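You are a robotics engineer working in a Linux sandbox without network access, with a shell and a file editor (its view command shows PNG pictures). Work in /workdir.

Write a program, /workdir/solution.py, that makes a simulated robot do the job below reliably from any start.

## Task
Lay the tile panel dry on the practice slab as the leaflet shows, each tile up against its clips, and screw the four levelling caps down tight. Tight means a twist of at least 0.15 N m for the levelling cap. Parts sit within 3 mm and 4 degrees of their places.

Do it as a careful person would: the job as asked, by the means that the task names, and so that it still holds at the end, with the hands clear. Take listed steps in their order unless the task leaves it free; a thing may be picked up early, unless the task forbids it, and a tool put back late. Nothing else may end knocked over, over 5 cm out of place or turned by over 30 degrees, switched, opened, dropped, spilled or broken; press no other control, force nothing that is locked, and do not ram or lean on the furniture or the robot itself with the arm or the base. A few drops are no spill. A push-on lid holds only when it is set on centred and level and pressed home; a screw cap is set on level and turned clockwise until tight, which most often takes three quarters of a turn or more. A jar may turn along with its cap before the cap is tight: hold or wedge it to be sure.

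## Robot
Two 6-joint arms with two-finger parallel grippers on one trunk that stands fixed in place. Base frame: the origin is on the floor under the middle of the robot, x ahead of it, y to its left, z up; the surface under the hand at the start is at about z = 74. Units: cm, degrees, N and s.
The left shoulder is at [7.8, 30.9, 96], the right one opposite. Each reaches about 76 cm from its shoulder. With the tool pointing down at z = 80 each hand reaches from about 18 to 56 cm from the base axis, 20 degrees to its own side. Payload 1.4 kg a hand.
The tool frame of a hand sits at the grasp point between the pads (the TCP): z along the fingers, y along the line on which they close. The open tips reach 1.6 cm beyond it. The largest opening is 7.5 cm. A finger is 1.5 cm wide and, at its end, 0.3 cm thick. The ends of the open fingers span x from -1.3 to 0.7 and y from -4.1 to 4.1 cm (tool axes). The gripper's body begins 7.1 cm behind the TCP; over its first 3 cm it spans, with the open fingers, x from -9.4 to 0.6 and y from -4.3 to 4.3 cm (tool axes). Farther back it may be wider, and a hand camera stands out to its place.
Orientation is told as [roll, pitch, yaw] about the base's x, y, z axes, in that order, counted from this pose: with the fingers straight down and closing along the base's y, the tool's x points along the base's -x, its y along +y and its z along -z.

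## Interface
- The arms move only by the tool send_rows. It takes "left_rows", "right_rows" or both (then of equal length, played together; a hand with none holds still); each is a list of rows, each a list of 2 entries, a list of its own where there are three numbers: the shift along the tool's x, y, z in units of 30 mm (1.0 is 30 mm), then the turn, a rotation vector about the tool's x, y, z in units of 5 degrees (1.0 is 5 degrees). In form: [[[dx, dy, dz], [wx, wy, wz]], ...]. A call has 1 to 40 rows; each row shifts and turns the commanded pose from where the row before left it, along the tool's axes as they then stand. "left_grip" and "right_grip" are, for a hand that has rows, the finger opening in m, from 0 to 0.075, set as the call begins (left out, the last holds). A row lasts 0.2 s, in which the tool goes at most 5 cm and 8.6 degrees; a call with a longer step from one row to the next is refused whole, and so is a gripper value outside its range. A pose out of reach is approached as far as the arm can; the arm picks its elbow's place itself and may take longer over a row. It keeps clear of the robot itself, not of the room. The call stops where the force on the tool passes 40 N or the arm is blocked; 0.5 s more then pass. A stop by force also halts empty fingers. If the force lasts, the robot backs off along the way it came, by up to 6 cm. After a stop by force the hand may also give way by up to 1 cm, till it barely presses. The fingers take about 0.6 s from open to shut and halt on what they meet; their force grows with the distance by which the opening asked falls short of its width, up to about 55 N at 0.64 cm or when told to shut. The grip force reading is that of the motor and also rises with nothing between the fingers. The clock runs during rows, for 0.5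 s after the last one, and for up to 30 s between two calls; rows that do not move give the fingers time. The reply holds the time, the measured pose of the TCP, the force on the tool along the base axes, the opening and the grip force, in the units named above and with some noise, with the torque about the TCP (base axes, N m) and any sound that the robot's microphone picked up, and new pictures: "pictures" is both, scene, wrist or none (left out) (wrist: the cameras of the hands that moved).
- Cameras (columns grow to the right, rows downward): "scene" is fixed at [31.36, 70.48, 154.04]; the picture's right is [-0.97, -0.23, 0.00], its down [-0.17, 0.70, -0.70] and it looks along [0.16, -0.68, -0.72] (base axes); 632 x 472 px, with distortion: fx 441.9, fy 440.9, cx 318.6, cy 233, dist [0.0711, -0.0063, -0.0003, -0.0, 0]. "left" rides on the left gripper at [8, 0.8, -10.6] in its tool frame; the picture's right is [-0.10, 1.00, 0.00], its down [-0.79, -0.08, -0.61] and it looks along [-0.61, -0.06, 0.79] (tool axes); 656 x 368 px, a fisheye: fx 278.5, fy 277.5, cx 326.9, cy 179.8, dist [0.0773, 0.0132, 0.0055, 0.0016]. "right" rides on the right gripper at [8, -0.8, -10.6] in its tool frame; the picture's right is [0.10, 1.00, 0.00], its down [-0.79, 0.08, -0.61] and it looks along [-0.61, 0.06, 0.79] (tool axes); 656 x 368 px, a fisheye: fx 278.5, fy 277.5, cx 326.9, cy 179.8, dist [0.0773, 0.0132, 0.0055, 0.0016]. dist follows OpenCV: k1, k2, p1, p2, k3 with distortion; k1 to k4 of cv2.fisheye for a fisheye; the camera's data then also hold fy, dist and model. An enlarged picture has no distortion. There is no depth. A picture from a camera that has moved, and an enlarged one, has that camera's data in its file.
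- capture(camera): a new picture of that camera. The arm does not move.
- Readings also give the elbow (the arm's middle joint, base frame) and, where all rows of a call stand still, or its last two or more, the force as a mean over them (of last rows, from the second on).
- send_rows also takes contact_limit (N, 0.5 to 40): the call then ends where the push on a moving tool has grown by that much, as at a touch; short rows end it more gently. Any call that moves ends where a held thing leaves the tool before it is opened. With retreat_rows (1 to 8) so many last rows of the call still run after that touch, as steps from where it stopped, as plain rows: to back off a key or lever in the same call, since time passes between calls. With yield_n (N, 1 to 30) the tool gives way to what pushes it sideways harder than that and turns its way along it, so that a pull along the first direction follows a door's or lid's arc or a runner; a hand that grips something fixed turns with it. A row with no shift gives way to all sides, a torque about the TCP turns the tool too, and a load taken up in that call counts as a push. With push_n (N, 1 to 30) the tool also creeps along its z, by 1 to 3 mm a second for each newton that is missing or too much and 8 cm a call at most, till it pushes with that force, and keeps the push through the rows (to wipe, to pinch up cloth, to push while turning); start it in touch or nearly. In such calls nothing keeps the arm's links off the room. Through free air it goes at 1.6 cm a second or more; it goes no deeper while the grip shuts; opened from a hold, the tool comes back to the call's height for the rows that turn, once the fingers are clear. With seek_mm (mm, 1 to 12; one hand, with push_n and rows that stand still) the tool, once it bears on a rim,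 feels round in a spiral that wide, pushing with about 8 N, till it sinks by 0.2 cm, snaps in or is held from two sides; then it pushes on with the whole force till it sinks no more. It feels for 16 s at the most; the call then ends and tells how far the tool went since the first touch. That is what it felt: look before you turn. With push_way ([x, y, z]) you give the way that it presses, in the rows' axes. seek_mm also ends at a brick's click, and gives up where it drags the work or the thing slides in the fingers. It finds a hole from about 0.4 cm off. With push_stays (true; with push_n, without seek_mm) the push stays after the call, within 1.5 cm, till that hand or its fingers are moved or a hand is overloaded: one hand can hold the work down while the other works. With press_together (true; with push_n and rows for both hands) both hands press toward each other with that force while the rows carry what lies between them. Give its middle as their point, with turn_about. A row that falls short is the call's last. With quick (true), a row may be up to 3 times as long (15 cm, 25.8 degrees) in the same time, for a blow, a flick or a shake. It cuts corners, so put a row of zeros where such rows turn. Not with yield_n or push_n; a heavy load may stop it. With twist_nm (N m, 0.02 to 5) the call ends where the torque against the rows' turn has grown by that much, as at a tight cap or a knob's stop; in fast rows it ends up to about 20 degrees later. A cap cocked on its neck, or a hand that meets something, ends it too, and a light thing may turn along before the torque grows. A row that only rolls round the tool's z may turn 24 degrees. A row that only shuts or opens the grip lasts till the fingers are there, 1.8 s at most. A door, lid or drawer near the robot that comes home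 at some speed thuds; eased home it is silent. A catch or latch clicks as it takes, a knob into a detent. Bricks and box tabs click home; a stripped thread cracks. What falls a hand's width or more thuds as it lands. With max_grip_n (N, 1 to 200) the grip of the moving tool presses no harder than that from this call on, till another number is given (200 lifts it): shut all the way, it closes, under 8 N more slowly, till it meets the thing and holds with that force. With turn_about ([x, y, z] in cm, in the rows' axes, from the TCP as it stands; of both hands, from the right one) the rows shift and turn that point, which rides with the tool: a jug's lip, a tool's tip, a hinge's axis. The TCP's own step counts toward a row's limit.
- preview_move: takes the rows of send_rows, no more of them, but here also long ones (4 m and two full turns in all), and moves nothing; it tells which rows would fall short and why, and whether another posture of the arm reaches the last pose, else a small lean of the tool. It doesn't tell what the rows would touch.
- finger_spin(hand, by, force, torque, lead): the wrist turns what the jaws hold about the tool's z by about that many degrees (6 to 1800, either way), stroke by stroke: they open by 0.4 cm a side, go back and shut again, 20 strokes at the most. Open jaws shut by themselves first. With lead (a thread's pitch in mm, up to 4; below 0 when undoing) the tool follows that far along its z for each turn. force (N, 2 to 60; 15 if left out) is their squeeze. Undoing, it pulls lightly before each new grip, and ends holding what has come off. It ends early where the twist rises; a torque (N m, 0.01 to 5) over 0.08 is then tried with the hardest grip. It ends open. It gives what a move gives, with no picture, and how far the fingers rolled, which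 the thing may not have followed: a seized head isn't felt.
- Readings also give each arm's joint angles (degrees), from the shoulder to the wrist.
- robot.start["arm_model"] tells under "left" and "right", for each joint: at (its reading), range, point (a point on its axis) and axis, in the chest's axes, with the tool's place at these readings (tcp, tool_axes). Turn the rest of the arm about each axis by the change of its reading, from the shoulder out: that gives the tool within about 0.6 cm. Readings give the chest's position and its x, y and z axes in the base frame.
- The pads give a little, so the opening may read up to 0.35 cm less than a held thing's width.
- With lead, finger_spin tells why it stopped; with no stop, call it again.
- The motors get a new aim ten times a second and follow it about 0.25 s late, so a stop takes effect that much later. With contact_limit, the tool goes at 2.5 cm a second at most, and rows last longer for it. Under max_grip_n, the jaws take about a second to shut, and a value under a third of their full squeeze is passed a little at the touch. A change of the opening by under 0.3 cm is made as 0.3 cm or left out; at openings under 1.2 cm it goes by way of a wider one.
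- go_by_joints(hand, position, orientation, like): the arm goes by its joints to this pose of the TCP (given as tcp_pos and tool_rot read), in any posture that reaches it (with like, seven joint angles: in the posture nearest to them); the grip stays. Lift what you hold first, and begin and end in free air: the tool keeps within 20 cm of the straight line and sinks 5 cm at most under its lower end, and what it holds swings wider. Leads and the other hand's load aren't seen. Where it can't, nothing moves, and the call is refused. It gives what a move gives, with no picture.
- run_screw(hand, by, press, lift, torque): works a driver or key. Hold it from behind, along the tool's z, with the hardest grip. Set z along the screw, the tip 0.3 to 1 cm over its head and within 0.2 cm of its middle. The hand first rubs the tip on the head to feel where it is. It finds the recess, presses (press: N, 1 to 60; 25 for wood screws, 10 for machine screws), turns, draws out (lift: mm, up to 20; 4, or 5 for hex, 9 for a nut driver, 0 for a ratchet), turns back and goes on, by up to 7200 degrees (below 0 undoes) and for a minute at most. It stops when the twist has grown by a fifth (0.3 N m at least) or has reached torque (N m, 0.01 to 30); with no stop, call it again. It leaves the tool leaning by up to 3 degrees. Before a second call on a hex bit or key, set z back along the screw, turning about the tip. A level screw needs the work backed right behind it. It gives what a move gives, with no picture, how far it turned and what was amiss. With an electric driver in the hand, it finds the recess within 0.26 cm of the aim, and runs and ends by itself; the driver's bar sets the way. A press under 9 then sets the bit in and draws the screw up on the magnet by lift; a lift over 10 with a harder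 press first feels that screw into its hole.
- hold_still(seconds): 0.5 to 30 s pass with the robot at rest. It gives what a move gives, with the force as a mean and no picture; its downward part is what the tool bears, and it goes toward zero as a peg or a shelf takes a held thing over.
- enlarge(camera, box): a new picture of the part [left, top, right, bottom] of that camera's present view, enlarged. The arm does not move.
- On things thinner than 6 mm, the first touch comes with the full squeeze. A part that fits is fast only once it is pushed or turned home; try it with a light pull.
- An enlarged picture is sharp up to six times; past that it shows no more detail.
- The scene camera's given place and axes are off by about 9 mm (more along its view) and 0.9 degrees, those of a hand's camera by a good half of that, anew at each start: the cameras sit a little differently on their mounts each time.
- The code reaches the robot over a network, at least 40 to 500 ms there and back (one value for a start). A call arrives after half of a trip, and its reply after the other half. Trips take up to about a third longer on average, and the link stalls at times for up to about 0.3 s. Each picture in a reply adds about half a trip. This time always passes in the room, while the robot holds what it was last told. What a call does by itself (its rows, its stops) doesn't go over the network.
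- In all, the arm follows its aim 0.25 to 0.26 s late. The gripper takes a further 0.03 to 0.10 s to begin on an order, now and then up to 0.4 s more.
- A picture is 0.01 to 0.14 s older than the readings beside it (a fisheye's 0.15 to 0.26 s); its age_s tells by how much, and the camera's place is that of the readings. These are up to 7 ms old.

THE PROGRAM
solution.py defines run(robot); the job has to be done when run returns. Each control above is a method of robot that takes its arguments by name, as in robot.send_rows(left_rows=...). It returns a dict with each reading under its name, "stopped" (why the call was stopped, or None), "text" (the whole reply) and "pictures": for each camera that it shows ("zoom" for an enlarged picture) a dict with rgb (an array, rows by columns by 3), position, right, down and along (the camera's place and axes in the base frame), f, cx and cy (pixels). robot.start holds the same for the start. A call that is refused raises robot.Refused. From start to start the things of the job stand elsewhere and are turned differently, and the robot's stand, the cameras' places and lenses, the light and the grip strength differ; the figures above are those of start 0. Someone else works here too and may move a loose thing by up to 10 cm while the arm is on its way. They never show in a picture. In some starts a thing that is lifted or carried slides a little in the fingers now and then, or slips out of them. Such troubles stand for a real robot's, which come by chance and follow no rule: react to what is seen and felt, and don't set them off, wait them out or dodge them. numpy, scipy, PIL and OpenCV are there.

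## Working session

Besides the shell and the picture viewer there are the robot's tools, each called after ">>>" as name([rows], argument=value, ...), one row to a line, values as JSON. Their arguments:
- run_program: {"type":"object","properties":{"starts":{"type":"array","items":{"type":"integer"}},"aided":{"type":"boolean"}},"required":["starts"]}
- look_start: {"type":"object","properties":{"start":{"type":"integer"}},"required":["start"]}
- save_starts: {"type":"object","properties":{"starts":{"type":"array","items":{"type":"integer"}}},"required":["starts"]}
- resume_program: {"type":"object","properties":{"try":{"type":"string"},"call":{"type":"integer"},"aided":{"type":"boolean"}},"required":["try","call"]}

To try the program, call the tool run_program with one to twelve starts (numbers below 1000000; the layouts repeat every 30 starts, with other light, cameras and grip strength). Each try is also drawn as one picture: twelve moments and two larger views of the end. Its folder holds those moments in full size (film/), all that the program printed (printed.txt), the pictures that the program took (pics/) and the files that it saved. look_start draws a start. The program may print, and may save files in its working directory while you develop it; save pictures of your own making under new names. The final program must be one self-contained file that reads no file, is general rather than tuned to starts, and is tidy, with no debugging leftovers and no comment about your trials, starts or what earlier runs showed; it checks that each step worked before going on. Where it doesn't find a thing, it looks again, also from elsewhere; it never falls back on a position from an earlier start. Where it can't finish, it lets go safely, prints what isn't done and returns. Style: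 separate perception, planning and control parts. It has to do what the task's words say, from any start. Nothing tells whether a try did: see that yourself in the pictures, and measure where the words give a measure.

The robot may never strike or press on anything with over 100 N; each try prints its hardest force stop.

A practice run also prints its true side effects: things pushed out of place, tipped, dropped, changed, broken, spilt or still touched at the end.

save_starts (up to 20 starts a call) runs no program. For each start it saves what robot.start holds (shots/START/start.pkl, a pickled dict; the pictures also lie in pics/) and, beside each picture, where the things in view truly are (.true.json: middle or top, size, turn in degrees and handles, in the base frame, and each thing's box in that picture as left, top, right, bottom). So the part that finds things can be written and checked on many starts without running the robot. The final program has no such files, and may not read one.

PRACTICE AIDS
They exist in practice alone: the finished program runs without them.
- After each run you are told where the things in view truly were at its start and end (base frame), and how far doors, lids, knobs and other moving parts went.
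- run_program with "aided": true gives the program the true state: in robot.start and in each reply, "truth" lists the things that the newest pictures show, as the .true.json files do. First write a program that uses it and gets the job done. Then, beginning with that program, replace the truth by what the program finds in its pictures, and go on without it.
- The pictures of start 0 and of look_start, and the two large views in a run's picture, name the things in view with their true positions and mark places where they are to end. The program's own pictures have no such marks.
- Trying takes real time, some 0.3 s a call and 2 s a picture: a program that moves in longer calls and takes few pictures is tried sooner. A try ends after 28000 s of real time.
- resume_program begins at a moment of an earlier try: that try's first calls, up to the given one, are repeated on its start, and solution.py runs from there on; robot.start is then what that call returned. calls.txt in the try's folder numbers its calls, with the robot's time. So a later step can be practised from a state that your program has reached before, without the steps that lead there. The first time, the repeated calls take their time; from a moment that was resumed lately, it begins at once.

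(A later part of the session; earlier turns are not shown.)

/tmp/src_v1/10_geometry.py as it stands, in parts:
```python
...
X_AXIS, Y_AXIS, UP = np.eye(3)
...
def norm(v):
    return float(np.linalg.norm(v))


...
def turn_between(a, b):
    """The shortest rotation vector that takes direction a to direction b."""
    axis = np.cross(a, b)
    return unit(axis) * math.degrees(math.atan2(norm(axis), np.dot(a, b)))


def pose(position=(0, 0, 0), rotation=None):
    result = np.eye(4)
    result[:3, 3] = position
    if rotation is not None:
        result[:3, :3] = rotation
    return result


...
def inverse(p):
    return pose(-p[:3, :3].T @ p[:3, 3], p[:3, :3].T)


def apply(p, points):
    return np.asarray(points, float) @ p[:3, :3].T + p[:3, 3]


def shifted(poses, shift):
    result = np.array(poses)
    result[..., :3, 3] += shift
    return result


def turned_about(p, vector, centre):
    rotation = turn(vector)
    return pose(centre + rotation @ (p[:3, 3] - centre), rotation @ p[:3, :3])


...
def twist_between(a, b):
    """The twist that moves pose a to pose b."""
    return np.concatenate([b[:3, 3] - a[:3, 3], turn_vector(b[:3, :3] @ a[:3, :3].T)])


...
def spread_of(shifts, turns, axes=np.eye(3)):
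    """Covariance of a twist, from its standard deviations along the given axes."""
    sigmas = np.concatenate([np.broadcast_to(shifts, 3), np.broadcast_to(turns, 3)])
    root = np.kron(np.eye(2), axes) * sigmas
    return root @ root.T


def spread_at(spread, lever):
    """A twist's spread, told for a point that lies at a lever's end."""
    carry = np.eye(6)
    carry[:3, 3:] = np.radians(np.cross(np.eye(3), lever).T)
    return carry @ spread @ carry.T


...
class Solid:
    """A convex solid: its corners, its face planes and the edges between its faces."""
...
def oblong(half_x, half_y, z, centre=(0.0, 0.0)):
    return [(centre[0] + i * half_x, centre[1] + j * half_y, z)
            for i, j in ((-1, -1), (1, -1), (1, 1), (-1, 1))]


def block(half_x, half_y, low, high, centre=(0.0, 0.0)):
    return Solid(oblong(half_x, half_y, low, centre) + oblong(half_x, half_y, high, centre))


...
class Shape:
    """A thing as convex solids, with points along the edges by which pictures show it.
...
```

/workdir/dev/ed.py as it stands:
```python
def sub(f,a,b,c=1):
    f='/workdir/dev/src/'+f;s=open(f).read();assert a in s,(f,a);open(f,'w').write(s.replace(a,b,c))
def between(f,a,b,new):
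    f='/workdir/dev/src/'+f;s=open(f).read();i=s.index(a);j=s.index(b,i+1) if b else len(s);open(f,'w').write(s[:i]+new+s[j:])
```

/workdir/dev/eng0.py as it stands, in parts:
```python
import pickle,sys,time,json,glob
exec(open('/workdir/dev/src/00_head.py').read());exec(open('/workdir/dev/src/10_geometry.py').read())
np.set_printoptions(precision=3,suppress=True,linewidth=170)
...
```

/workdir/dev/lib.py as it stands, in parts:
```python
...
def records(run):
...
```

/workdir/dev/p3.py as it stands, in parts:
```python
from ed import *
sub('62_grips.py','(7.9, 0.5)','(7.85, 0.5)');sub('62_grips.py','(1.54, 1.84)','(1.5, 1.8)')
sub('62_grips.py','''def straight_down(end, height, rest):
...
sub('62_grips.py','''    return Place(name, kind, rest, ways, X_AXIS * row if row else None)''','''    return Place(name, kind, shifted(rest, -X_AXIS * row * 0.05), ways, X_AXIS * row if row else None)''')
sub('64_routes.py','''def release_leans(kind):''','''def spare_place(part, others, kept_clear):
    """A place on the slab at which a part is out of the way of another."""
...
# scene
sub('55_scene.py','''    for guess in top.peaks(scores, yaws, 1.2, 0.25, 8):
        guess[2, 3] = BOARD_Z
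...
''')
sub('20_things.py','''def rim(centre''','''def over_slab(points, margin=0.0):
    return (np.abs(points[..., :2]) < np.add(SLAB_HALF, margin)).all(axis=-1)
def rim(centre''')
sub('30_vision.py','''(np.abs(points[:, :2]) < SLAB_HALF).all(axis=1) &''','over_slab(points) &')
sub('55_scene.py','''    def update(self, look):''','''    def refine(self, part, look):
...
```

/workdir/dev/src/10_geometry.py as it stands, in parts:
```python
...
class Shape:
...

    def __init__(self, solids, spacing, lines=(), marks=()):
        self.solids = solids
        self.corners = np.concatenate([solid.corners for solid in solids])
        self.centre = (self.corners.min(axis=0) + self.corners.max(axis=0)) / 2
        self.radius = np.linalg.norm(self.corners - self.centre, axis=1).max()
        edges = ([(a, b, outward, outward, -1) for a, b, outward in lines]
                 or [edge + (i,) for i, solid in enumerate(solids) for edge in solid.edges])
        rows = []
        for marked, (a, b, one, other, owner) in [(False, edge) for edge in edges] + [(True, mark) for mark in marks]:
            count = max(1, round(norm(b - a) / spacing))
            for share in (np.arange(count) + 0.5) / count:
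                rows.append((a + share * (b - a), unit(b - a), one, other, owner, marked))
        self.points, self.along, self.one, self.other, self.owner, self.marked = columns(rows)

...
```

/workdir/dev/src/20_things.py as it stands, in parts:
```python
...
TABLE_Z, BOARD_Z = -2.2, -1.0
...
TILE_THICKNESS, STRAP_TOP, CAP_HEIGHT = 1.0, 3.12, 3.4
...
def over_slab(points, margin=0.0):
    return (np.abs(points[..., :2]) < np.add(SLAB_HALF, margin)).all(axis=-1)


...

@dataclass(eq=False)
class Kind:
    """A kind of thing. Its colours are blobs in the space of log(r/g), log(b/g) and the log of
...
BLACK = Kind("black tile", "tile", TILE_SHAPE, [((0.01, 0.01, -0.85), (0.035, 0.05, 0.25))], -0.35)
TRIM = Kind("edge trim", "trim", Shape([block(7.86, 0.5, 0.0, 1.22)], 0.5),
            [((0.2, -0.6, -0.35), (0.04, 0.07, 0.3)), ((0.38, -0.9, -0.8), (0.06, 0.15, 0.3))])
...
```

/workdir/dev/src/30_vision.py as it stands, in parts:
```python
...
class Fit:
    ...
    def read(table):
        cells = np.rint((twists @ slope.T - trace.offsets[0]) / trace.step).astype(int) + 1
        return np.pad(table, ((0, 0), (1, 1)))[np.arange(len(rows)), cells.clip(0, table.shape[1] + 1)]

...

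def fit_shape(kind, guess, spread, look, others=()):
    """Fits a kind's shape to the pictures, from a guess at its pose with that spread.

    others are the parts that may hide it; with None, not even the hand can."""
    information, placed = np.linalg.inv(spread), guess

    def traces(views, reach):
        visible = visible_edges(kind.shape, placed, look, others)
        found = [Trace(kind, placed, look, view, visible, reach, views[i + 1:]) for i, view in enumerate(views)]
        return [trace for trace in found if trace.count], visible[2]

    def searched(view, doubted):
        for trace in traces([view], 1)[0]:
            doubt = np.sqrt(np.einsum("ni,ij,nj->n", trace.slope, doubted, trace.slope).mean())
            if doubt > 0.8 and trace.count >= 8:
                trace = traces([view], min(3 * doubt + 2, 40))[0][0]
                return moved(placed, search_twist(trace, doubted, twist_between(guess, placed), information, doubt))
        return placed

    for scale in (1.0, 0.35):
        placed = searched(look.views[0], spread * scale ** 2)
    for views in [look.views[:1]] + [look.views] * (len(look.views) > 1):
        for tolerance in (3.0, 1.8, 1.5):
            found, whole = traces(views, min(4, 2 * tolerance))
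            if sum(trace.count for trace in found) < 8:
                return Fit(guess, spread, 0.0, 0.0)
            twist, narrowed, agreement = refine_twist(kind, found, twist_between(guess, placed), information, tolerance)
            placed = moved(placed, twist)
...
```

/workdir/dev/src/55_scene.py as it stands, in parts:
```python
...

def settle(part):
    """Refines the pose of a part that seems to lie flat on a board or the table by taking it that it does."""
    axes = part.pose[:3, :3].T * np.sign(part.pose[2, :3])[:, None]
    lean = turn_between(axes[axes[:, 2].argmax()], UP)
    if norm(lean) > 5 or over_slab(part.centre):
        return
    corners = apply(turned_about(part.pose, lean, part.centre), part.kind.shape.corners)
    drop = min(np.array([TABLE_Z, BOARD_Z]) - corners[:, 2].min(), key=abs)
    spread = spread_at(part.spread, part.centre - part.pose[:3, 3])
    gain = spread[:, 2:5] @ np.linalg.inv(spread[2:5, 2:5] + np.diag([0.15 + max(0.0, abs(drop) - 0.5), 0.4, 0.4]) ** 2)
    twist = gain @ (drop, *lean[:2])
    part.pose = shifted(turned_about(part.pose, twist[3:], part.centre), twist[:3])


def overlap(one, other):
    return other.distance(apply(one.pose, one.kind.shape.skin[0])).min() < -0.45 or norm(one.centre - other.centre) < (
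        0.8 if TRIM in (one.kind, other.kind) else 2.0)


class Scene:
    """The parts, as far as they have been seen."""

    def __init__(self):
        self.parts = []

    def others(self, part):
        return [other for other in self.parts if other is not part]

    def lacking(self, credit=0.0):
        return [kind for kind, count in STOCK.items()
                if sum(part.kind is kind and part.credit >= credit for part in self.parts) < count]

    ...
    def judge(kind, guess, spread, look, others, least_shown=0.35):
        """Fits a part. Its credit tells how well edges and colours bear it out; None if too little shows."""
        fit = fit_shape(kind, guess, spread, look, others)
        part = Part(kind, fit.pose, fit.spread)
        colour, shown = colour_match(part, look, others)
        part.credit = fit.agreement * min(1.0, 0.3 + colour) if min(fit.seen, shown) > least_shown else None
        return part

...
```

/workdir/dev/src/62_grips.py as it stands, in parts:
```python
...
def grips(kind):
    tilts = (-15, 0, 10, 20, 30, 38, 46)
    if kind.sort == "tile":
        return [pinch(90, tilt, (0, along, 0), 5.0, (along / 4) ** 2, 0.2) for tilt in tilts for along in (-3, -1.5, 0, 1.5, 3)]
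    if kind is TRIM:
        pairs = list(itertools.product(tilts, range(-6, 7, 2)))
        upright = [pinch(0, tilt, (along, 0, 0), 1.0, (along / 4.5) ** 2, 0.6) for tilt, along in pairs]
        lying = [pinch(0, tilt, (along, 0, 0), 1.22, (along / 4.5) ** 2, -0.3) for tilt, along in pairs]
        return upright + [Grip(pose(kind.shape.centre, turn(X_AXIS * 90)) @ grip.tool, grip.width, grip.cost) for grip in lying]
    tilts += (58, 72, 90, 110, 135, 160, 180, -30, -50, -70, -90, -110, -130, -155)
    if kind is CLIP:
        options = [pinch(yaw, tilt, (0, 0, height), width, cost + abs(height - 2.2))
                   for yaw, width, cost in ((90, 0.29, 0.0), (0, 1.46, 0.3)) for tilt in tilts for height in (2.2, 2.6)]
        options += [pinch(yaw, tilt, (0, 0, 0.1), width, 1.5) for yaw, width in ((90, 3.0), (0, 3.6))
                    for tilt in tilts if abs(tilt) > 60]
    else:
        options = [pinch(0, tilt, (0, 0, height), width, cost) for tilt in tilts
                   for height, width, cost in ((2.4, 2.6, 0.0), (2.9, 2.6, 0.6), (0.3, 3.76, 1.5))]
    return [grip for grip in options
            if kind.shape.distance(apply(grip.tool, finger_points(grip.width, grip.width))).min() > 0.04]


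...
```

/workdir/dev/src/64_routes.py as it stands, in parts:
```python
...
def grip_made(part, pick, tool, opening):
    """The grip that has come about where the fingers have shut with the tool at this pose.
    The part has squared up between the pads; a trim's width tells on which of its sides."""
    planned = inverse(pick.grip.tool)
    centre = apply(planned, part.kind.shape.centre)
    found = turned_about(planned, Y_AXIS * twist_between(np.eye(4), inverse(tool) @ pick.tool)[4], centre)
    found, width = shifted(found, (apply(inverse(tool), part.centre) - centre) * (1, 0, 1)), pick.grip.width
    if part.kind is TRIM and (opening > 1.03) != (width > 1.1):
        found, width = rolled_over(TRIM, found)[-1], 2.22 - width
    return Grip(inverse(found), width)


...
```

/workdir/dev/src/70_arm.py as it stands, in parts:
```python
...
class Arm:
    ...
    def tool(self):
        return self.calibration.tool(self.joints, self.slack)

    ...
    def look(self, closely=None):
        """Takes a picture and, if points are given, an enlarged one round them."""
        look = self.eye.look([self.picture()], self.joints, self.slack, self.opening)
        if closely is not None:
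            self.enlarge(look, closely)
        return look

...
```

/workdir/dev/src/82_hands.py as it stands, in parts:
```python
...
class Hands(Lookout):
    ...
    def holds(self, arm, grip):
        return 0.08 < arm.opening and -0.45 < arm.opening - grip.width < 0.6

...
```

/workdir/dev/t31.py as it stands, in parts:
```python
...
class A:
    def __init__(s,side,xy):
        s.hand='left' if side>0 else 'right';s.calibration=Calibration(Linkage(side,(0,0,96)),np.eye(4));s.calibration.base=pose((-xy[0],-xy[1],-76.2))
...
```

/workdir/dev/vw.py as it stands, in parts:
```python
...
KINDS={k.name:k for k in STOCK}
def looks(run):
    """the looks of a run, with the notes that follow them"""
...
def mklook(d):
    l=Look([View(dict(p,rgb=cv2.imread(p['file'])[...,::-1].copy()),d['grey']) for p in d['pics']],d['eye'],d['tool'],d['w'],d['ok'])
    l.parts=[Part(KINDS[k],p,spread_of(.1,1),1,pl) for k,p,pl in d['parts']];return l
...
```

View /workdir/dev/view/a.png

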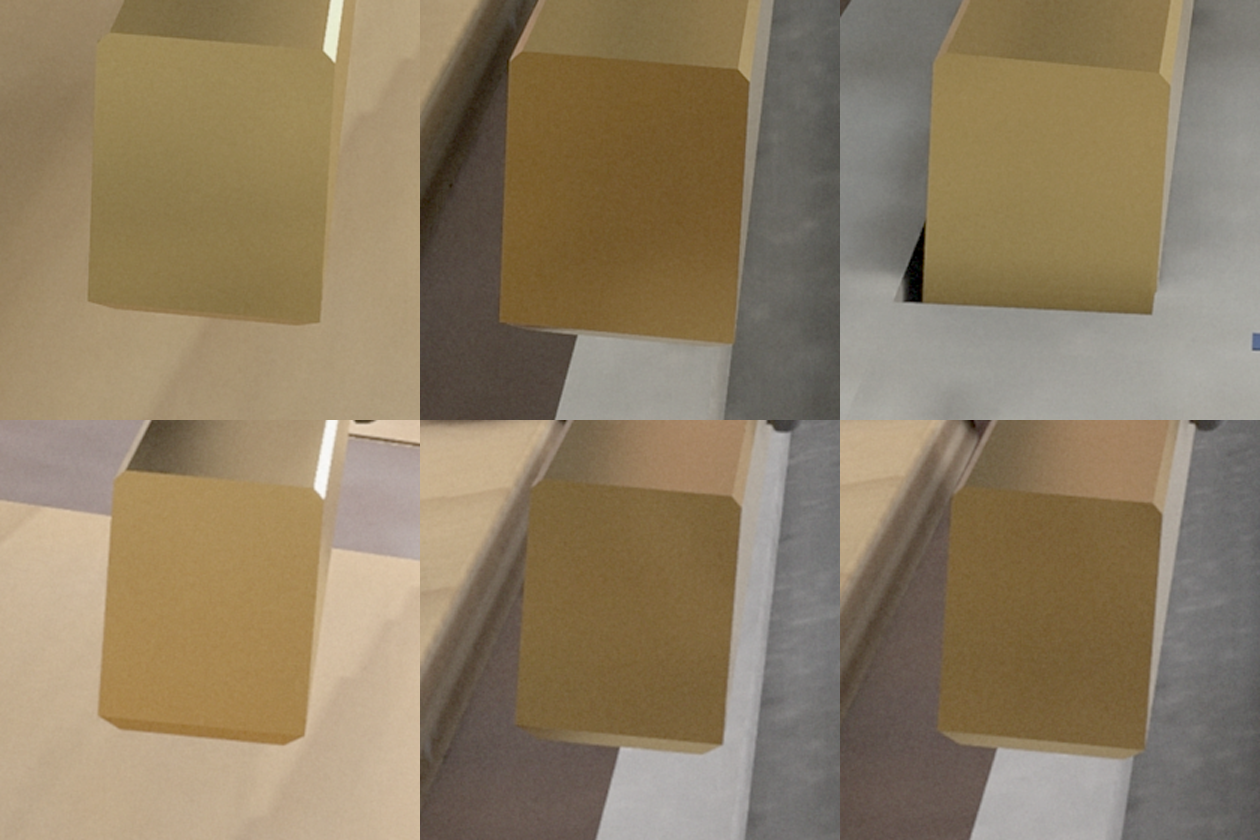

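```bash
cd /workdir/dev; cp -r src src_bak_1227a; cat ed.py; cat > p1.py <<'E'
from ed import *
sub('10_geometry','''    def __init__(self, solids, spacing, lines=(), marks=()):''','''    def __init__(self, solids, spacing, lines=(), marks=(), most_points=100):''')
sub('10_geometry','count = max(1, round(norm(b - a) / spacing))','count = min(max(1, round(norm(b - a) / spacing)), most_points)')
sub('20_things','''@dataclass(eq=False)
class Kind:''','''def trim_shape():
    solid = Solid(oblong(7.765, 0.415, 0.0) + oblong(7.85, 0.5, 0.085) + oblong(7.85, 0.5, 1.25) + oblong(7.85, 0.45, 1.3))
    return Shape([solid], 0.17, most_points=32)


@dataclass(eq=False)
class Kind:''')
sub('20_things','Shape([block(7.86, 0.5, 0.0, 1.22)], 0.5),','trim_shape(),')
sub('62_grips','(along, 0, 0), 1.22,','(along, 0, 0), 1.3,')
sub('64_routes','2.22 - width','2.3 - width')
E
python3 p1.py; ls *.py | tr '\n' ' '
cat > t34.py <<'E'
exec(open('/workdir/dev/vw.py').read().split("if __name__")[0])
for run in ['008_start11','008_start2','008_start4','009_start11','009_start2','009_start4','010_start24','011_start2','011_start9','012_start0','012_start2','012_start24']:
    try:L=looks(run)
    except Exception as e:print(run,'x',e);continue
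    for d in L:
        for t in d['notes']:
            if t.get('tag')=='rest' and t['kind']=='edge trim':
                l=mklook(d);oth=[p for p in l.parts if norm(p.pose[:3,3]-t['pose'][:3,3])>1.5]
                tr=Scene.judge(TRIM,t['place'],spread_of(.25,2.5),l,oth,.25)
                print(run,d['n'],tr.credit and round(tr.credit,2),twist_between(t['place'],tr.pose),np.sqrt(np.diag(tr.spread)))
E
python3 t34.py
```

```text
def sub(f,a,b,c=1):
    f='/workdir/dev/src/'+f;s=open(f).read();assert a in s,(f,a);open(f,'w').write(s.replace(a,b,c))
def between(f,a,b,new):
    f='/workdir/dev/src/'+f;s=open(f).read();i=s.index(a);j=s.index(b,i+1) if b else len(s);open(f,'w').write(s[:i]+new+s[j:])
an1.py an2.py an3.py an4.py an5.py an6.py an7.py ba.py base0.py ds.py ds2.py dump.py ed.py eng0.py kin0.py lib.py mkcal.py montage.py p1.py p2.py p3.py p4.py rec.py t1.py t10.py t11.py t12.py t13.py t14.py t15.py t16.py t17.py t18.py t19.py t2.py t20.py t21.py t22.py t23.py t3.py t30.py t31.py t32.py t33.py t4.py t5.py t6.py t7.py t8.py t9.py t_cal.py t_cal2.py t_kin.py t_slab.py tp.py tr.py tri.py truth.py vw.py Traceback (most recent call last):
  File "/workdir/dev/p1.py", line 2, in <module>
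    sub('10_geometry','''    def __init__(self, solids, spacing, lines=(), marks=()):''','''    def __init__(self, solids, spacing, lines=(), marks=(), most_points=100):''')
    ~~~^^^^^^^^^^^^^^^^^^^^^^^^^^^^^^^^^^^^^^^^^^^^^^^^^^^^^^^^^^^^^^^^^^^^^^^^^^^^^^^^^^^^^^^^^^^^^^^^^^^^^^^^^^^^^^^^^^^^^^^^^^^^^^^^^^^^^^^^^^^^^^^^^^^^^^^^^^^^^^^^^^^^^^
  File "/workdir/dev/ed.py", line 2, in sub
    f='/workdir/dev/src/'+f;s=open(f).read();assert a in s,(f,a);open(f,'w').write(s.replace(a,b,c))
                              ~~~~^^^
FileNotFoundError: [Errno 2] No such file or directory: '/workdir/dev/src/10_geometry'
Traceback (most recent call last):
  File "/workdir/dev/t34.py", line 9, in <module>
    tr=Scene.judge(TRIM,t['place'],spread_of(.25,2.5),l,oth,.25)
                        ~^^^^^^^^^
KeyError: 'place'
```

```bash
cd /workdir/dev; sed -i "s#f='/workdir/dev/src/'+f;#f='/workdir/dev/src/'+f+('' if f.endswith('.py') else '.py');#" ed.py; sed -i "s/t.get('tag')=='rest' and/t.get('tag')=='rest' and 'place' in t and/" t34.py; echo OLD; python3 t34.py; python3 p1.py; echo NEW; python3 t34.py
```

```text
OLD
012_start0 127 0.9 [-0.   -0.06 -0.21 -1.2   1.88 -0.33] [0.25 0.03 0.19 2.09 1.09 0.12]
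012_start0 130 0.89 [-0.02  0.06  0.09  1.17 -0.45  0.  ] [0.03 0.02 0.06 1.3  0.37 0.16]
012_start2 67 0.86 [-0.    0.06 -0.21  1.05  0.05  0.07] [0.25 0.03 0.15 2.27 0.99 0.16]
012_start2 70 0.94 [ 0.08 -0.    0.06  1.33 -0.01  0.03] [0.03 0.02 0.04 1.1  0.13 0.12]
012_start2 95 0.98 [ 0.18  0.05 -0.13  2.43 -1.19 -0.04] [0.17 0.02 0.14 1.81 0.79 0.1 ]
012_start2 98 0.85 [ 0.05  0.04  0.12  0.28 -0.15 -0.07] [0.02 0.01 0.05 1.05 0.31 0.12]
012_start24 140 0.98 [ 0.19 -0.05  0.   -2.85 -0.09 -0.33] [0.2  0.02 0.16 1.69 0.95 0.09]
012_start24 143 0.76 [-0.29 -0.34 -0.75  0.91  0.07 -0.12] [0.03 0.03 0.06 1.8  0.4  0.14]
012_start24 175 0.7 [ 0.07  0.02  0.05 -0.08 -0.52 -0.14] [0.16 0.02 0.19 1.57 1.44 0.12]
012_start24 178 0.74 [-0.29 -0.32 -0.75  0.73  0.   -0.24] [0.03 0.03 0.06 1.78 0.38 0.14]
012_start24 208 0.85 [ 0.18  0.1  -0.13  2.13 -0.98 -0.14] [0.07 0.02 0.12 1.61 0.93 0.11]
012_start24 211 0.81 [ 0.07  0.02  0.15 -0.24  0.   -0.01] [0.03 0.02 0.06 1.18 0.41 0.14]
NEW
012_start0 127 0.93 [ 0.18 -0.06  0.01 -2.43  0.82 -0.2 ] [0.21 0.02 0.15 1.72 1.01 0.12]
012_start0 130 0.94 [-0.02  0.06  0.03  1.3  -0.34 -0.08] [0.02 0.02 0.05 1.51 0.36 0.16]
012_start2 67 0.9 [ 0.12  0.06 -0.09  2.71 -0.72  0.02] [0.22 0.02 0.12 1.73 0.86 0.14]
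012_start2 70 0.88 [ 0.01 -0.08  0.06 -0.71  0.08  0.09] [0.02 0.02 0.03 1.79 0.12 0.11]
012_start2 95 0.99 [ 0.21  0.06 -0.23  2.45 -1.21 -0.07] [0.17 0.02 0.13 1.71 0.77 0.09]
012_start2 98 0.85 [ 0.05  0.04  0.07 -0.09 -0.12 -0.07] [0.01 0.02 0.05 1.25 0.3  0.11]
012_start24 140 0.99 [ 0.15 -0.05 -0.05 -2.52 -0.16 -0.34] [0.19 0.02 0.15 1.47 0.95 0.09]
012_start24 143 0.73 [-0.31 -0.33 -0.82  0.85 -0.52 -0.11] [0.02 0.05 0.06 2.34 0.42 0.15]
012_start24 175 0.72 [ 0.03  0.02  0.02 -0.1  -0.56 -0.13] [0.15 0.02 0.19 1.3  1.38 0.11]
012_start24 178 0.89 [ 0.04  0.07  0.03  0.52 -0.82  0.  ] [0.02 0.02 0.04 1.27 0.44 0.16]
012_start24 208 0.85 [ 0.06  0.11 -0.1   2.98 -1.35 -0.16] [0.03 0.02 0.11 1.26 0.82 0.1 ]
012_start24 211 0.86 [ 0.07  0.02  0.1  -0.53  0.02 -0.01] [0.02 0.02 0.04 1.23 0.41 0.14]
```

```bash
cd /workdir/dev; cat > p2.py <<'E'
from ed import *
sub('30_vision','''def fit_shape(kind, guess, spread, look, others=()):
    """Fits a kind's shape to the pictures, from a guess at its pose with that spread.

    others are the parts that may hide it; with None, not even the hand can."""''','''def fit_shape(kind, guess, spread, look, others=(), scope=1.0):
    """Fits a kind's shape to the pictures, from a guess at its pose with that spread.

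    others are the parts that may hide it; with None, not even the hand can.
    scope is the share of the spread that is searched for the best edges."""''')
sub('30_vision','''    for scale in (1.0, 0.35):''','''    for scale in (scope, 0.35 * scope):''')
between('55_scene','def settle(part):','def overlap(','''def settle(part):
    """Refines the pose of a part that seems to lie flat on something by taking it that it does."""
    axes = part.pose[:3, :3].T * np.sign(part.pose[2, :3])[:, None]
    lean = turn_between(axes[axes[:, 2].argmax()], UP)
    if norm(lean) > 5:
        return
    corners = apply(turned_about(part.pose, lean, part.centre), part.kind.shape.corners)
    levels = (0.0, TILE_THICKNESS) if over_slab(part.centre) else (TABLE_Z, BOARD_Z)
    drop = min(np.array(levels) - corners[:, 2].min(), key=abs)
    spread = spread_at(part.spread, part.centre - part.pose[:3, 3])
    gain = spread[:, 2:5] @ np.linalg.inv(spread[2:5, 2:5] + np.diag([0.15 + max(0.0, abs(drop) - 0.5), 0.4, 0.4]) ** 2)
    twist = gain @ (drop, *lean[:2])
    part.pose = shifted(turned_about(part.pose, twist[3:], part.centre), twist[:3])


def find_in_hand(kind, guess, look, others):
    """The pose of a held part, if it shows, and whether the part has slid from where it was thought to be.
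    The pads leave it little room but to shift and turn between them."""
    def fitted(shifts, turns):
        spread = spread_at(spread_of(shifts, turns, look.tool[:3, :3]), guess[:3, 3] - look.tool[:3, 3])
        return fit_shape(kind, guess, spread, look, others)

    fit = fitted((0.2, 0.08, 0.15), (1.0, 0.8, 1.0) if kind is TRIM else (1.5, 3.0, 1.5))
    if fit.agreement < 0.85:
        slid = fitted((0.7, 0.1, 0.7), (1.5, 12, 1.5) if kind.sort in ("trim", "tile") else (8, 15, 5))
        if slid.holds(max(fit.agreement + 0.12, 0.62), 0.2):
            return slid.pose, True
    return fit.pose if fit.holds(0.5, 0.2) else None, False


''')
E
python3 p2.py; cat > t35.py <<'E'
exec(open('/workdir/dev/vw.py').read().split("if __name__")[0])
kinds=sys.argv[1]
for run in sys.argv[2:]:
    L=looks(run);ref=None;lastn=-99
    takes=[e[2]['_n'] for e in records(run) if e[0]=='send_rows' and any(e[1].get(h+'_grip')==0 for h in('left','right'))]
    for d in L:
        for t in d['notes']:
            if t.get('tag')=='grip' and kinds in t['kind']:
                K=KINDS[t['kind']];l=mklook(d);oth=[p for p in l.parts if norm(p.pose[:3,3]-t['guess'][:3,3])>1.5]
                new=any(lastn<k<=d['n'] for k in takes);lastn=d['n']
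                if new:ref=inverse(l.tool)@t['guess'];cnt=0
                cnt+=1
                if cnt>4:continue
                g=l.tool@ref;P,slid=find_in_hand(K,g,l,oth)
                f=fit_shape(K,P,spread_of(.01,.05),l,oth) if P is not None else None
                c=K.shape.centre
                def tw(P):return twist_between(ref@pose(c),inverse(l.tool)@P@pose(c))
                print(run,d['n'],d['hand'][0],'*' if new else ' ',f and round(f.agreement,2),slid,tw(P) if P is not None else None,' old',tw(t['pose']))
                if slid:ref=inverse(l.tool)@P
E
python3 t35.py trim 012_start0 012_start2 012_start24 011_start2 011_start9 010_start24 009_start11 009_start4 2>&1 | cut -c1-150
```

```text
012_start0 50 r * 0.97 False [ 0.09 -0.   -0.1  -0.16  0.19  0.09]  old [ 0.08  0.   -0.04  0.18  0.8  -0.09]
012_start0 53 r   0.95 False [ 0.09  0.01 -0.06  0.04  0.03 -0.04]  old [ 0.05  0.   -0.09  0.3  -0.1  -0.12]
012_start0 57 r   0.96 False [ 0.09  0.   -0.07  0.11  0.03 -0.07]  old [ 0.06  0.   -0.13  0.41 -0.04 -0.17]
012_start0 70 l * 0.84 True [-0.49 -0.14  0.66  0.81 -4.35 -0.88]  old [-0.39 -0.11  0.41  4.19 -2.03 -2.33]
012_start0 73 l   0.94 False [-0.01 -0.01  0.03  0.13 -0.1   0.04]  old [ 0.07  0.02 -0.27  3.37  1.64 -1.15]
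012_start0 83 l   0.94 False [-0.01 -0.    0.02  0.1  -0.11  0.08]  old [ 0.05  0.03 -0.28  3.18  1.35 -1.08]
012_start0 93 l   0.93 False [-0.01 -0.    0.02  0.11 -0.11  0.1 ]  old [ 0.02  0.03 -0.29  2.99  1.   -1.04]
012_start0 140 l * 0.96 False [-0.32 -0.1  -0.06  0.68  0.12  0.2 ]  old [-0.36 -0.12  0.    2.96  0.83  0.03]
012_start0 143 l   0.94 False [-0.33 -0.1  -0.07  0.53  0.15  0.15]  old [-0.37 -0.12 -0.01  3.    0.72 -0.03]
012_start0 153 l   0.94 False [-0.32 -0.1  -0.06  0.55  0.15  0.08]  old [-0.37 -0.12 -0.01  3.08  0.68 -0.09]
012_start0 159 l   0.94 False [-0.32 -0.09 -0.06  0.46  0.2   0.04]  old [-0.37 -0.12  0.    3.11  0.74 -0.12]
012_start2 50 r * 0.91 False [-0.06 -0.01 -0.07 -0.01 -0.35 -0.05]  old [-0.14 -0.01 -0.04  0.15 -0.6  -0.17]
012_start2 53 r   0.98 False [-0.08 -0.01 -0.03  0.21 -0.31 -0.03]  old [-0.1  -0.01 -0.04  0.4  -0.75 -0.17]
012_start2 61 r   0.85 False [ 0.16  0.03 -0.14 -0.24  0.09 -0.13]  old [-0.07 -0.02 -0.09  0.58 -1.26 -0.17]
012_start2 78 r * 0.83 False [ 0.09 -0.    0.08 -0.24  0.16 -0.29]  old [ 0.03 -0.01  0.05 -0.35  0.22 -0.28]
012_start2 81 r   1.0 False [ 0.11 -0.01  0.09 -0.2   0.15 -0.36]  old [ 0.03 -0.01  0.07 -0.43  0.11 -0.32]
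012_start2 89 r   1.0 False [ 0.18 -0.01  0.12 -0.02  0.46 -0.24]  old [ 0.08 -0.01  0.09 -0.35  0.78 -0.21]
012_start24 51 r * 0.87 False [-0.05  0.05 -0.04 -0.36 -0.32 -0.2 ]  old [-0.15  0.03 -0.08 -0.23 -0.94 -0.01]
012_start24 54 r   0.79 False [-0.03  0.05 -0.02 -0.32 -0.19 -0.06]  old [-0.15  0.01 -0.07 -0.16 -0.96  0.21]
012_start24 65 r   0.75 False [-0.01  0.08 -0.01 -0.46 -0.23 -0.16]  old [-0.2   0.   -0.09 -0.1  -1.67  0.23]
012_start24 75 r   0.81 False [ 0.01  0.07 -0.03 -0.4  -0.23 -0.21]  old [-0.21 -0.01 -0.1  -0.   -1.89  0.29]
012_start24 123 l * 0.92 True [ 0.11 -0.09  0.4   0.96  0.29 -0.4 ]  old [ 0.01 -0.05  0.09  1.4  -0.76 -0.75]
012_start24 126 l   0.96 False [ 0.    0.    0.07  0.57 -0.44 -0.07]  old [-0.11  0.04 -0.21  1.3  -2.59 -0.68]
012_start24 134 l   0.96 False [ 0.06  0.02  0.05  0.17 -0.42  0.19]  old [-0.02  0.05 -0.2   1.4  -2.34 -0.56]
012_start24 151 l * 0.97 False [ 0.06 -0.05  0.11  0.82  0.01 -0.38]  old [-0.03 -0.04  0.1   1.39 -0.93 -0.45]
012_start24 154 l   0.97 False [ 0.06 -0.04  0.14  1.   -0.09 -0.32]  old [-0.05 -0.05  0.19  2.17 -1.82 -0.43]
012_start24 161 l   0.97 False [-0.02 -0.03  0.12  1.15 -0.31 -0.2 ]  old [-0.07 -0.05  0.24  2.6  -2.32 -0.37]
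012_start24 169 l   0.89 False [-0.17 -0.02  0.    0.87 -0.57 -0.05]  old [-0.05 -0.04  0.2   2.44 -1.87 -0.13]
012_start24 191 r * 0.82 False [-0.06  0.06  0.01  0.15  0.23 -0.02]  old [-0.07  0.05 -0.05 -0.03  0.27 -0.02]
012_start24 194 r   1.0 False [-0.05 -0.02  0.08 -0.51 -0.26  0.04]  old [-0.07 -0.01  0.06 -0.35 -2.77  0.25]
012_start24 202 r   0.87 False [-0.04 -0.    0.04 -0.56 -0.36 -0.01]  old [-0.08 -0.01  0.06 -0.45 -2.81  0.2 ]
010_start24 50 r * 0.88 False [ 0.24  0.01 -0.    0.38 -0.17  0.4 ]  old [ 0.1  -0.03  0.02  0.49 -0.61  0.73]
010_start24 53 r   0.89 False [ 0.22  0.02 -0.01  0.25 -0.04  0.32]  old [ 0.05 -0.02  0.03  0.31 -1.08  0.87]
010_start24 57 r   0.83 False [ 0.21  0.02 -0.02  0.1  -0.48  0.21]  old [ 0.13  0.02  0.05 -0.11 -0.92  0.54]
010_start24 72 r * 0.86 False [0.32 0.01 0.07 0.07 0.33 0.09]  old [-0.01  0.   -0.01  0.07 -0.86  0.29]
010_start24 75 r   1.0 False [ 0.32  0.01  0.08 -0.2   0.18  0.02]  old [-0.03  0.    0.01 -0.09 -0.87  0.16]
010_start24 79 r   0.98 False [ 0.31 -0.    0.06 -0.07  0.18  0.04]  old [-0.07 -0.02  0.06 -0.35 -2.12  0.07]
```

```bash
cd /workdir/dev; cat > p3.py <<'E'
from ed import *
between('55_scene','def find_in_hand(','def overlap(','''def find_in_hand(kind, guess, look, others):
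    """The pose of a held part, if it shows, and whether the part has slid from where it was thought to be.
    The pads leave it little room but to shift and turn between them; the plainest account that fits is taken."""
    usual = (1.0, 0.8, 1.0) if kind is TRIM else (1.5, 3.0, 1.5)
    turned = (1.5, 12, 1.5) if kind.sort in ("trim", "tile") else (8, 15, 5)
    fits = []
    for shifts, turns in ((0.2, 0.09, 0.15), usual), ((0.6, 0.12, 0.5), usual), ((0.7, 0.12, 0.7), turned):
        spread = spread_at(spread_of(shifts, turns, look.tool[:3, :3]), guess[:3, 3] - look.tool[:3, 3])
        fit = fit_shape(kind, guess, spread, look, others)
        if not fits or fit.holds(max(fits[-1].agreement + 0.1, 0.62), 0.2):
            fits.append(fit)
        if fits[-1].agreement > 0.82:
            break
    return fits[-1].pose if fits[-1].holds(0.5, 0.2) else None, len(fits) > 1


''')
E
python3 p3.py; python3 t35.py trim 012_start0 012_start24 2>&1 | cut -c1-150 | grep " l "; python3 t35.py tile 012_start24 012_start2 | cut -c1-150; python3 t35.py clip 012_start24 012_start2 | cut -c1-150
```

```text
012_start0 70 l * 0.93 True [-0.46 -0.15  0.73  0.7  -3.84 -0.73]  old [-0.39 -0.11  0.41  4.19 -2.03 -2.33]
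012_start0 73 l   0.94 False [-0.01 -0.01  0.02  0.11 -0.15  0.06]  old [ 0.04  0.04 -0.34  3.47  1.14 -1.32]
012_start0 83 l   0.94 False [-0.01 -0.    0.02  0.09 -0.13  0.09]  old [ 0.02  0.04 -0.35  3.29  0.85 -1.25]
012_start0 93 l   0.94 False [-0.01 -0.    0.02  0.07 -0.11  0.12]  old [-0.    0.05 -0.36  3.09  0.5  -1.21]
012_start0 140 l * 0.85 False [-0.32 -0.1  -0.06  0.53  0.16  0.19]  old [-0.36 -0.12  0.    2.96  0.83  0.03]
012_start0 143 l   0.94 False [-0.33 -0.1  -0.05  0.63  0.11  0.17]  old [-0.37 -0.12 -0.01  3.    0.72 -0.03]
012_start0 153 l   0.94 False [-0.33 -0.1  -0.05  0.64  0.12  0.09]  old [-0.37 -0.12 -0.01  3.08  0.68 -0.09]
012_start0 159 l   0.91 False [-0.32 -0.09 -0.06  0.42  0.2   0.04]  old [-0.37 -0.12  0.    3.11  0.74 -0.12]
012_start24 123 l * 0.91 False [ 0.09 -0.05  0.09  0.89 -0.22 -0.46]  old [ 0.01 -0.05  0.09  1.4  -0.76 -0.75]
012_start24 126 l   0.86 False [ 0.1   0.    0.04  0.36 -0.09  0.01]  old [ 0.   -0.05  0.19  2.27 -2.3  -1.06]
012_start24 134 l   0.88 False [ 0.12  0.01  0.04  0.42 -0.21  0.06]  old [ 0.09 -0.04  0.2   2.37 -2.04 -0.94]
012_start24 151 l * 0.97 False [ 0.06 -0.05  0.11  0.81  0.01 -0.38]  old [-0.03 -0.04  0.1   1.39 -0.93 -0.45]
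012_start24 154 l   0.97 False [ 0.06 -0.04  0.13  0.94 -0.06 -0.34]  old [-0.05 -0.05  0.19  2.17 -1.82 -0.43]
012_start24 161 l   0.97 False [-0.02 -0.03  0.12  1.15 -0.31 -0.2 ]  old [-0.07 -0.05  0.24  2.6  -2.32 -0.37]
012_start24 169 l   0.89 False [-0.17 -0.02  0.    0.87 -0.58 -0.07]  old [-0.05 -0.04  0.2   2.44 -1.87 -0.13]
012_start24 321 r * 0.64 False [-0.02  0.03 -0.13 -0.43 -0.29 -0.28]  old [-0.02  0.03 -0.13 -0.44 -0.29 -0.28]
012_start24 324 r   0.83 False [ 0.17  0.01 -0.23 -0.27 -1.14  0.02]  old [ 0.18  0.01 -0.24 -0.25 -1.1   0.  ]
012_start24 331 r   0.83 False [ 0.15  0.02 -0.19 -0.11 -1.37  0.13]  old [ 0.19  0.   -0.26 -0.12 -1.15  0.1 ]
012_start24 346 l * 0.91 False [-0.03  0.    0.03 -0.03 -0.06  0.06]  old [-0.03  0.    0.03 -0.03 -0.06  0.06]
012_start24 349 l   0.9 False [-0.03  0.01  0.04 -0.05 -0.12  0.06]  old [-0.03  0.01  0.04 -0.06 -0.14  0.05]
012_start24 362 l   0.97 False [-0.1  -0.    0.07  0.14  0.81  0.14]  old [-0.11 -0.    0.08  0.15  0.79  0.14]
012_start24 376 l * 0.9 False [ 0.09  0.   -0.04  0.04 -0.38  0.1 ]  old [ 0.09  0.   -0.04  0.05 -0.4   0.1 ]
012_start24 379 l   0.85 False [ 0.09  0.01 -0.04 -0.03 -0.45  0.05]  old [ 0.1   0.01 -0.05 -0.02 -0.41  0.05]
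012_start24 386 l   0.99 False [ 0.02 -0.01 -0.02  0.08  0.08  0.22]  old [ 0.01  0.   -0.07 -0.04 -0.52  0.06]
012_start24 401 l * 0.91 False [ 0.02 -0.01 -0.02  0.01  0.07 -0.12]  old [ 0.02 -0.01 -0.02  0.01  0.07 -0.12]
012_start24 404 l   0.94 False [ 0.03  0.   -0.03 -0.07  0.01 -0.13]  old [ 0.03  0.   -0.03 -0.09  0.02 -0.13]
012_start24 411 l   0.86 False [-0.22  0.05 -0.05 -0.62 -2.71 -1.22]  old [-0.21  0.05 -0.06 -0.66 -2.7  -1.22]
012_start24 426 r * 0.65 False [ 0.05  0.   -0.03 -0.33 -0.14 -0.09]  old [ 0.04  0.   -0.03 -0.32 -0.12 -0.1 ]
012_start24 429 r   0.61 False [ 0.06  0.   -0.03 -0.1  -0.12 -0.1 ]  old [ 0.06  0.   -0.04 -0.12 -0.11 -0.1 ]
012_start24 435 r   0.76 False [ 0.05  0.   -0.01 -0.1  -0.14 -0.03]  old [ 0.06 -0.   -0.03 -0.16 -0.1  -0.07]
012_start24 460 l * 0.91 False [ 0.01 -0.    0.05 -0.04  0.   -0.05]  old [ 0.01 -0.    0.05 -0.04  0.   -0.05]
012_start24 463 l   0.87 False [ 0.03 -0.    0.04 -0.26  0.15  0.07]  old [ 0.02 -0.    0.05 -0.24  0.12  0.06]
012_start24 469 l   0.95 False [ 0.02  0.    0.04 -0.13  0.04 -0.04]  old [ 0.02  0.    0.04 -0.15  0.03 -0.04]
012_start24 493 l * 0.88 False [ 0.04 -0.02 -0.08  0.2   0.49 -0.87]  old [ 0.04 -0.02 -0.08  0.22  0.49 -0.87]
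012_start24 496 l   0.84 False [ 0.03 -0.01 -0.06  0.11  0.66 -0.97]  old [ 0.04 -0.01 -0.08  0.09  0.75 -1.  ]
012_start24 502 l   0.85 False [ 0.03 -0.03 -0.08  0.22  0.3  -0.65]  old [ 0.04 -0.03 -0.1   0.27  0.35 -0.66]
012_start24 526 l * 0.87 False [-0.02 -0.01 -0.06  0.25  0.47 -0.26]  old [-0.01 -0.01 -0.06  0.23  0.47 -0.25]
012_start24 529 l   0.65 True [ 0.05 -0.    0.38  0.08 -3.52  0.2 ]  old [ 0.04 -0.01  0.39 -0.43 -3.68  0.13]
012_start24 532 l   0.69 False [-0.   -0.    0.02 -0.15 -0.17 -0.04]  old [-0.01 -0.01  0.01 -0.51 -0.14 -0.05]
012_start24 538 l   0.74 False [-0.01  0.    0.01  0.06 -0.32 -0.08]  old [-0.01 -0.    0.01 -0.43 -0.23 -0.08]
012_start24 562 l * 0.67 False [-0.04 -0.03 -0.05  0.39  0.24  0.2 ]  old [-0.04 -0.03 -0.05  0.42  0.26  0.2 ]
012_start24 565 l   0.72 False [ 0.11 -0.02 -0.08  0.1  -0.62 -0.06]  old [ 0.11 -0.02 -0.09  0.15 -0.57 -0.03]
012_start24 571 l   0.84 False [ 0.2  -0.02 -0.11  0.07 -1.29 -0.29]  old [ 0.22 -0.01 -0.14  0.09 -1.26 -0.29]
012_start24 596 r * 0.92 False [-0.06 -0.   -0.01 -0.34 -0.03 -0.42]  old [-0.06 -0.   -0.01 -0.33 -0.04 -0.42]
012_start24 599 r   0.77 False [-0.07 -0.    0.   -0.39 -0.05 -0.4 ]  old [-0.07 -0.    0.   -0.43 -0.05 -0.4 ]
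012_start24 605 r   0.92 False [-0.06 -0.    0.   -0.32 -0.18 -0.39]  old [-0.07 -0.    0.   -0.37 -0.19 -0.38]
012_start2 203 l * 0.97 False [ 0.1  -0.    0.07  0.03  0.38  0.17]  old [ 0.09 -0.    0.08  0.05  0.38  0.15]
012_start2 206 l   0.56 False [-0.34 -0.06 -0.07  0.43 -6.27 -0.1 ]  old [-0.3  -0.03 -0.13  0.74 -6.05  0.19]
012_start2 209 l   0.87 False [0.07 0.   0.12 0.1  0.28 0.18]  old [0.07 0.   0.13 0.13 0.27 0.18]
012_start2 212 l   0.93 False [0.07 0.01 0.11 0.06 0.26 0.2 ]  old [0.05 0.01 0.14 0.1  0.23 0.19]
012_start2 255 r * 0.94 False [0.05 0.01 0.04 0.   0.08 0.01]  old [ 0.04  0.01  0.04 -0.    0.08  0.01]
012_start2 258 r   0.81 False [ 0.06  0.    0.03 -0.21 -0.21  0.13]  old [ 0.05  0.    0.03 -0.22 -0.21  0.13]
012_start2 265 r   0.9 False [ 0.08  0.01  0.02 -0.09 -0.03  0.02]  old [ 0.07  0.01  0.02 -0.15 -0.04  0.06]
012_start2 279 r * 0.92 False [ 0.12  0.   -0.07 -0.01 -0.08 -0.15]  old [ 0.12  0.   -0.06 -0.02 -0.09 -0.14]
012_start2 282 r   0.95 False [ 0.12  0.   -0.06  0.09  0.1  -0.13]  old [ 0.14  0.01 -0.1  -0.1   0.13 -0.21]
012_start2 289 r   0.92 False [ 0.08 -0.01 -0.02 -0.04  0.23 -0.11]  old [ 0.13 -0.01 -0.08 -0.03  0.12 -0.15]
012_start2 304 l * 0.98 False [0.05 0.01 0.04 0.03 0.12 0.15]  old [0.05 0.01 0.04 0.02 0.12 0.17]
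012_start2 307 l   0.95 False [ 0.04 -0.01  0.07  0.09  0.22  0.42]  old [ 0.04 -0.01  0.07  0.14  0.2   0.32]
012_start2 313 l   0.98 False [0.01 0.   0.1  0.05 0.2  0.28]  old [0.   0.   0.11 0.05 0.2  0.29]
012_start2 354 l * 0.91 False [ 0.12  0.01 -0.08 -0.03 -0.39 -0.3 ]  old [ 0.11  0.01 -0.07  0.   -0.41 -0.35]
012_start2 357 l   0.73 False [ 0.14  0.01 -0.08 -0.66 -0.19  0.  ]  old [ 0.16  0.01 -0.11  0.09 -0.47 -0.32]
012_start2 363 l   0.67 False [ 0.05  0.02 -0.05  0.06 -1.2  -0.27]  old [ 0.15  0.01 -0.14  0.12 -1.28 -0.29]
012_start24 219 r * 0.87 False [ 0.03 -0.   -0.08 -0.26 -0.51 -0.22]  old [ 0.01 -0.   -0.08 -0.19 -0.18 -0.28]
012_start24 222 r   0.93 False [-0.01 -0.   -0.04 -0.2  -0.19 -0.27]  old [ 0.01 -0.   -0.07 -0.21 -0.23 -0.28]
012_start24 227 r   0.83 False [-0.06 -0.01 -0.06  0.1   1.1  -0.49]  old [-0.01 -0.01 -0.03 -0.09 -0.13 -0.32]
012_start24 242 r * 0.94 False [-0.02  0.   -0.08 -0.13 -0.27 -0.07]  old [-0.02  0.   -0.08 -0.13 -0.26 -0.07]
012_start24 245 r   0.93 False [-0.01  0.   -0.08 -0.05 -0.35 -0.04]  old [-0.    0.   -0.1  -0.06 -0.31 -0.06]
012_start24 250 r   0.92 False [-0.02 -0.   -0.08  0.02 -0.3  -0.08]  old [-0.02 -0.   -0.08  0.01 -0.36 -0.07]
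012_start24 264 r * 0.92 False [-0.06  0.   -0.03 -0.23 -0.26 -0.21]  old [-0.06  0.   -0.03 -0.24 -0.27 -0.21]
012_start24 267 r   0.92 False [ 0.09 -0.    0.15 -0.1  -0.82 -0.06]  old [ 0.09 -0.    0.15 -0.12 -0.78 -0.07]
012_start24 272 r   0.92 False [ 0.04 -0.01  0.24  0.   -0.83 -0.12]  old [ 0.03 -0.01  0.25 -0.01 -0.88 -0.14]
012_start24 299 r * 0.91 False [-0.06  0.   -0.04 -0.06 -0.23 -0.09]  old [-0.06  0.   -0.04 -0.07 -0.24 -0.09]
012_start24 302 r   0.98 False [-0.06  0.   -0.04 -0.06 -0.28 -0.05]  old [-0.05  0.   -0.05 -0.08 -0.23 -0.06]
012_start24 307 r   0.97 False [-0.05  0.   -0.05  0.08 -0.23 -0.09]  old [-0.04  0.   -0.06  0.08 -0.16 -0.09]
012_start2 106 r * 0.79 False [ 0.    0.01 -0.08 -0.13 -0.68 -0.23]  old [ 0.    0.01 -0.08 -0.15 -0.67 -0.23]
012_start2 109 r   0.88 False [-0.04  0.01 -0.05 -0.08 -0.01 -0.2 ]  old [-0.02  0.   -0.08 -0.1  -0.06 -0.2 ]
012_start2 114 r   0.79 False [-0.06  0.01 -0.03 -0.02  0.11 -0.15]  old [-0.05  0.01 -0.04 -0.06  0.09 -0.17]
012_start2 128 r * 0.85 False [ 0.01 -0.01  0.   -0.16 -0.33 -0.21]  old [ 0.01 -0.    0.   -0.15 -0.39 -0.22]
012_start2 131 r   0.89 False [ 0.   -0.    0.02 -0.05 -0.23 -0.32]  old [ 0.01 -0.    0.01 -0.08 -0.25 -0.31]
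012_start2 136 r   0.9 False [-0.03 -0.01  0.06 -0.15  0.05 -0.28]  old [-0.03 -0.    0.07 -0.14  0.04 -0.3 ]
012_start2 153 r * 0.8 False [ 0.02  0.01 -0.06 -0.25 -0.26 -0.04]  old [ 0.02  0.01 -0.06 -0.25 -0.25 -0.03]
012_start2 156 r   0.9 False [ 0.03  0.   -0.08 -0.18 -0.31 -0.06]  old [ 0.04  0.   -0.09 -0.18 -0.31 -0.07]
012_start2 161 r   0.9 False [ 0.02 -0.   -0.08 -0.09 -0.12 -0.12]  old [ 0.02 -0.   -0.08 -0.1  -0.17 -0.12]
012_start2 180 r * 0.91 False [ 0.03  0.   -0.01 -0.08  0.06 -0.33]  old [ 0.02  0.   -0.01 -0.09  0.08 -0.32]
012_start2 183 r   0.96 False [ 0.03  0.01 -0.02 -0.01  0.07 -0.29]  old [ 0.03  0.01 -0.02 -0.02  0.08 -0.31]
012_start2 188 r   0.92 False [ 0.04  0.   -0.02  0.09  0.06 -0.29]  old [ 0.04  0.   -0.03  0.12  0.06 -0.31]
```

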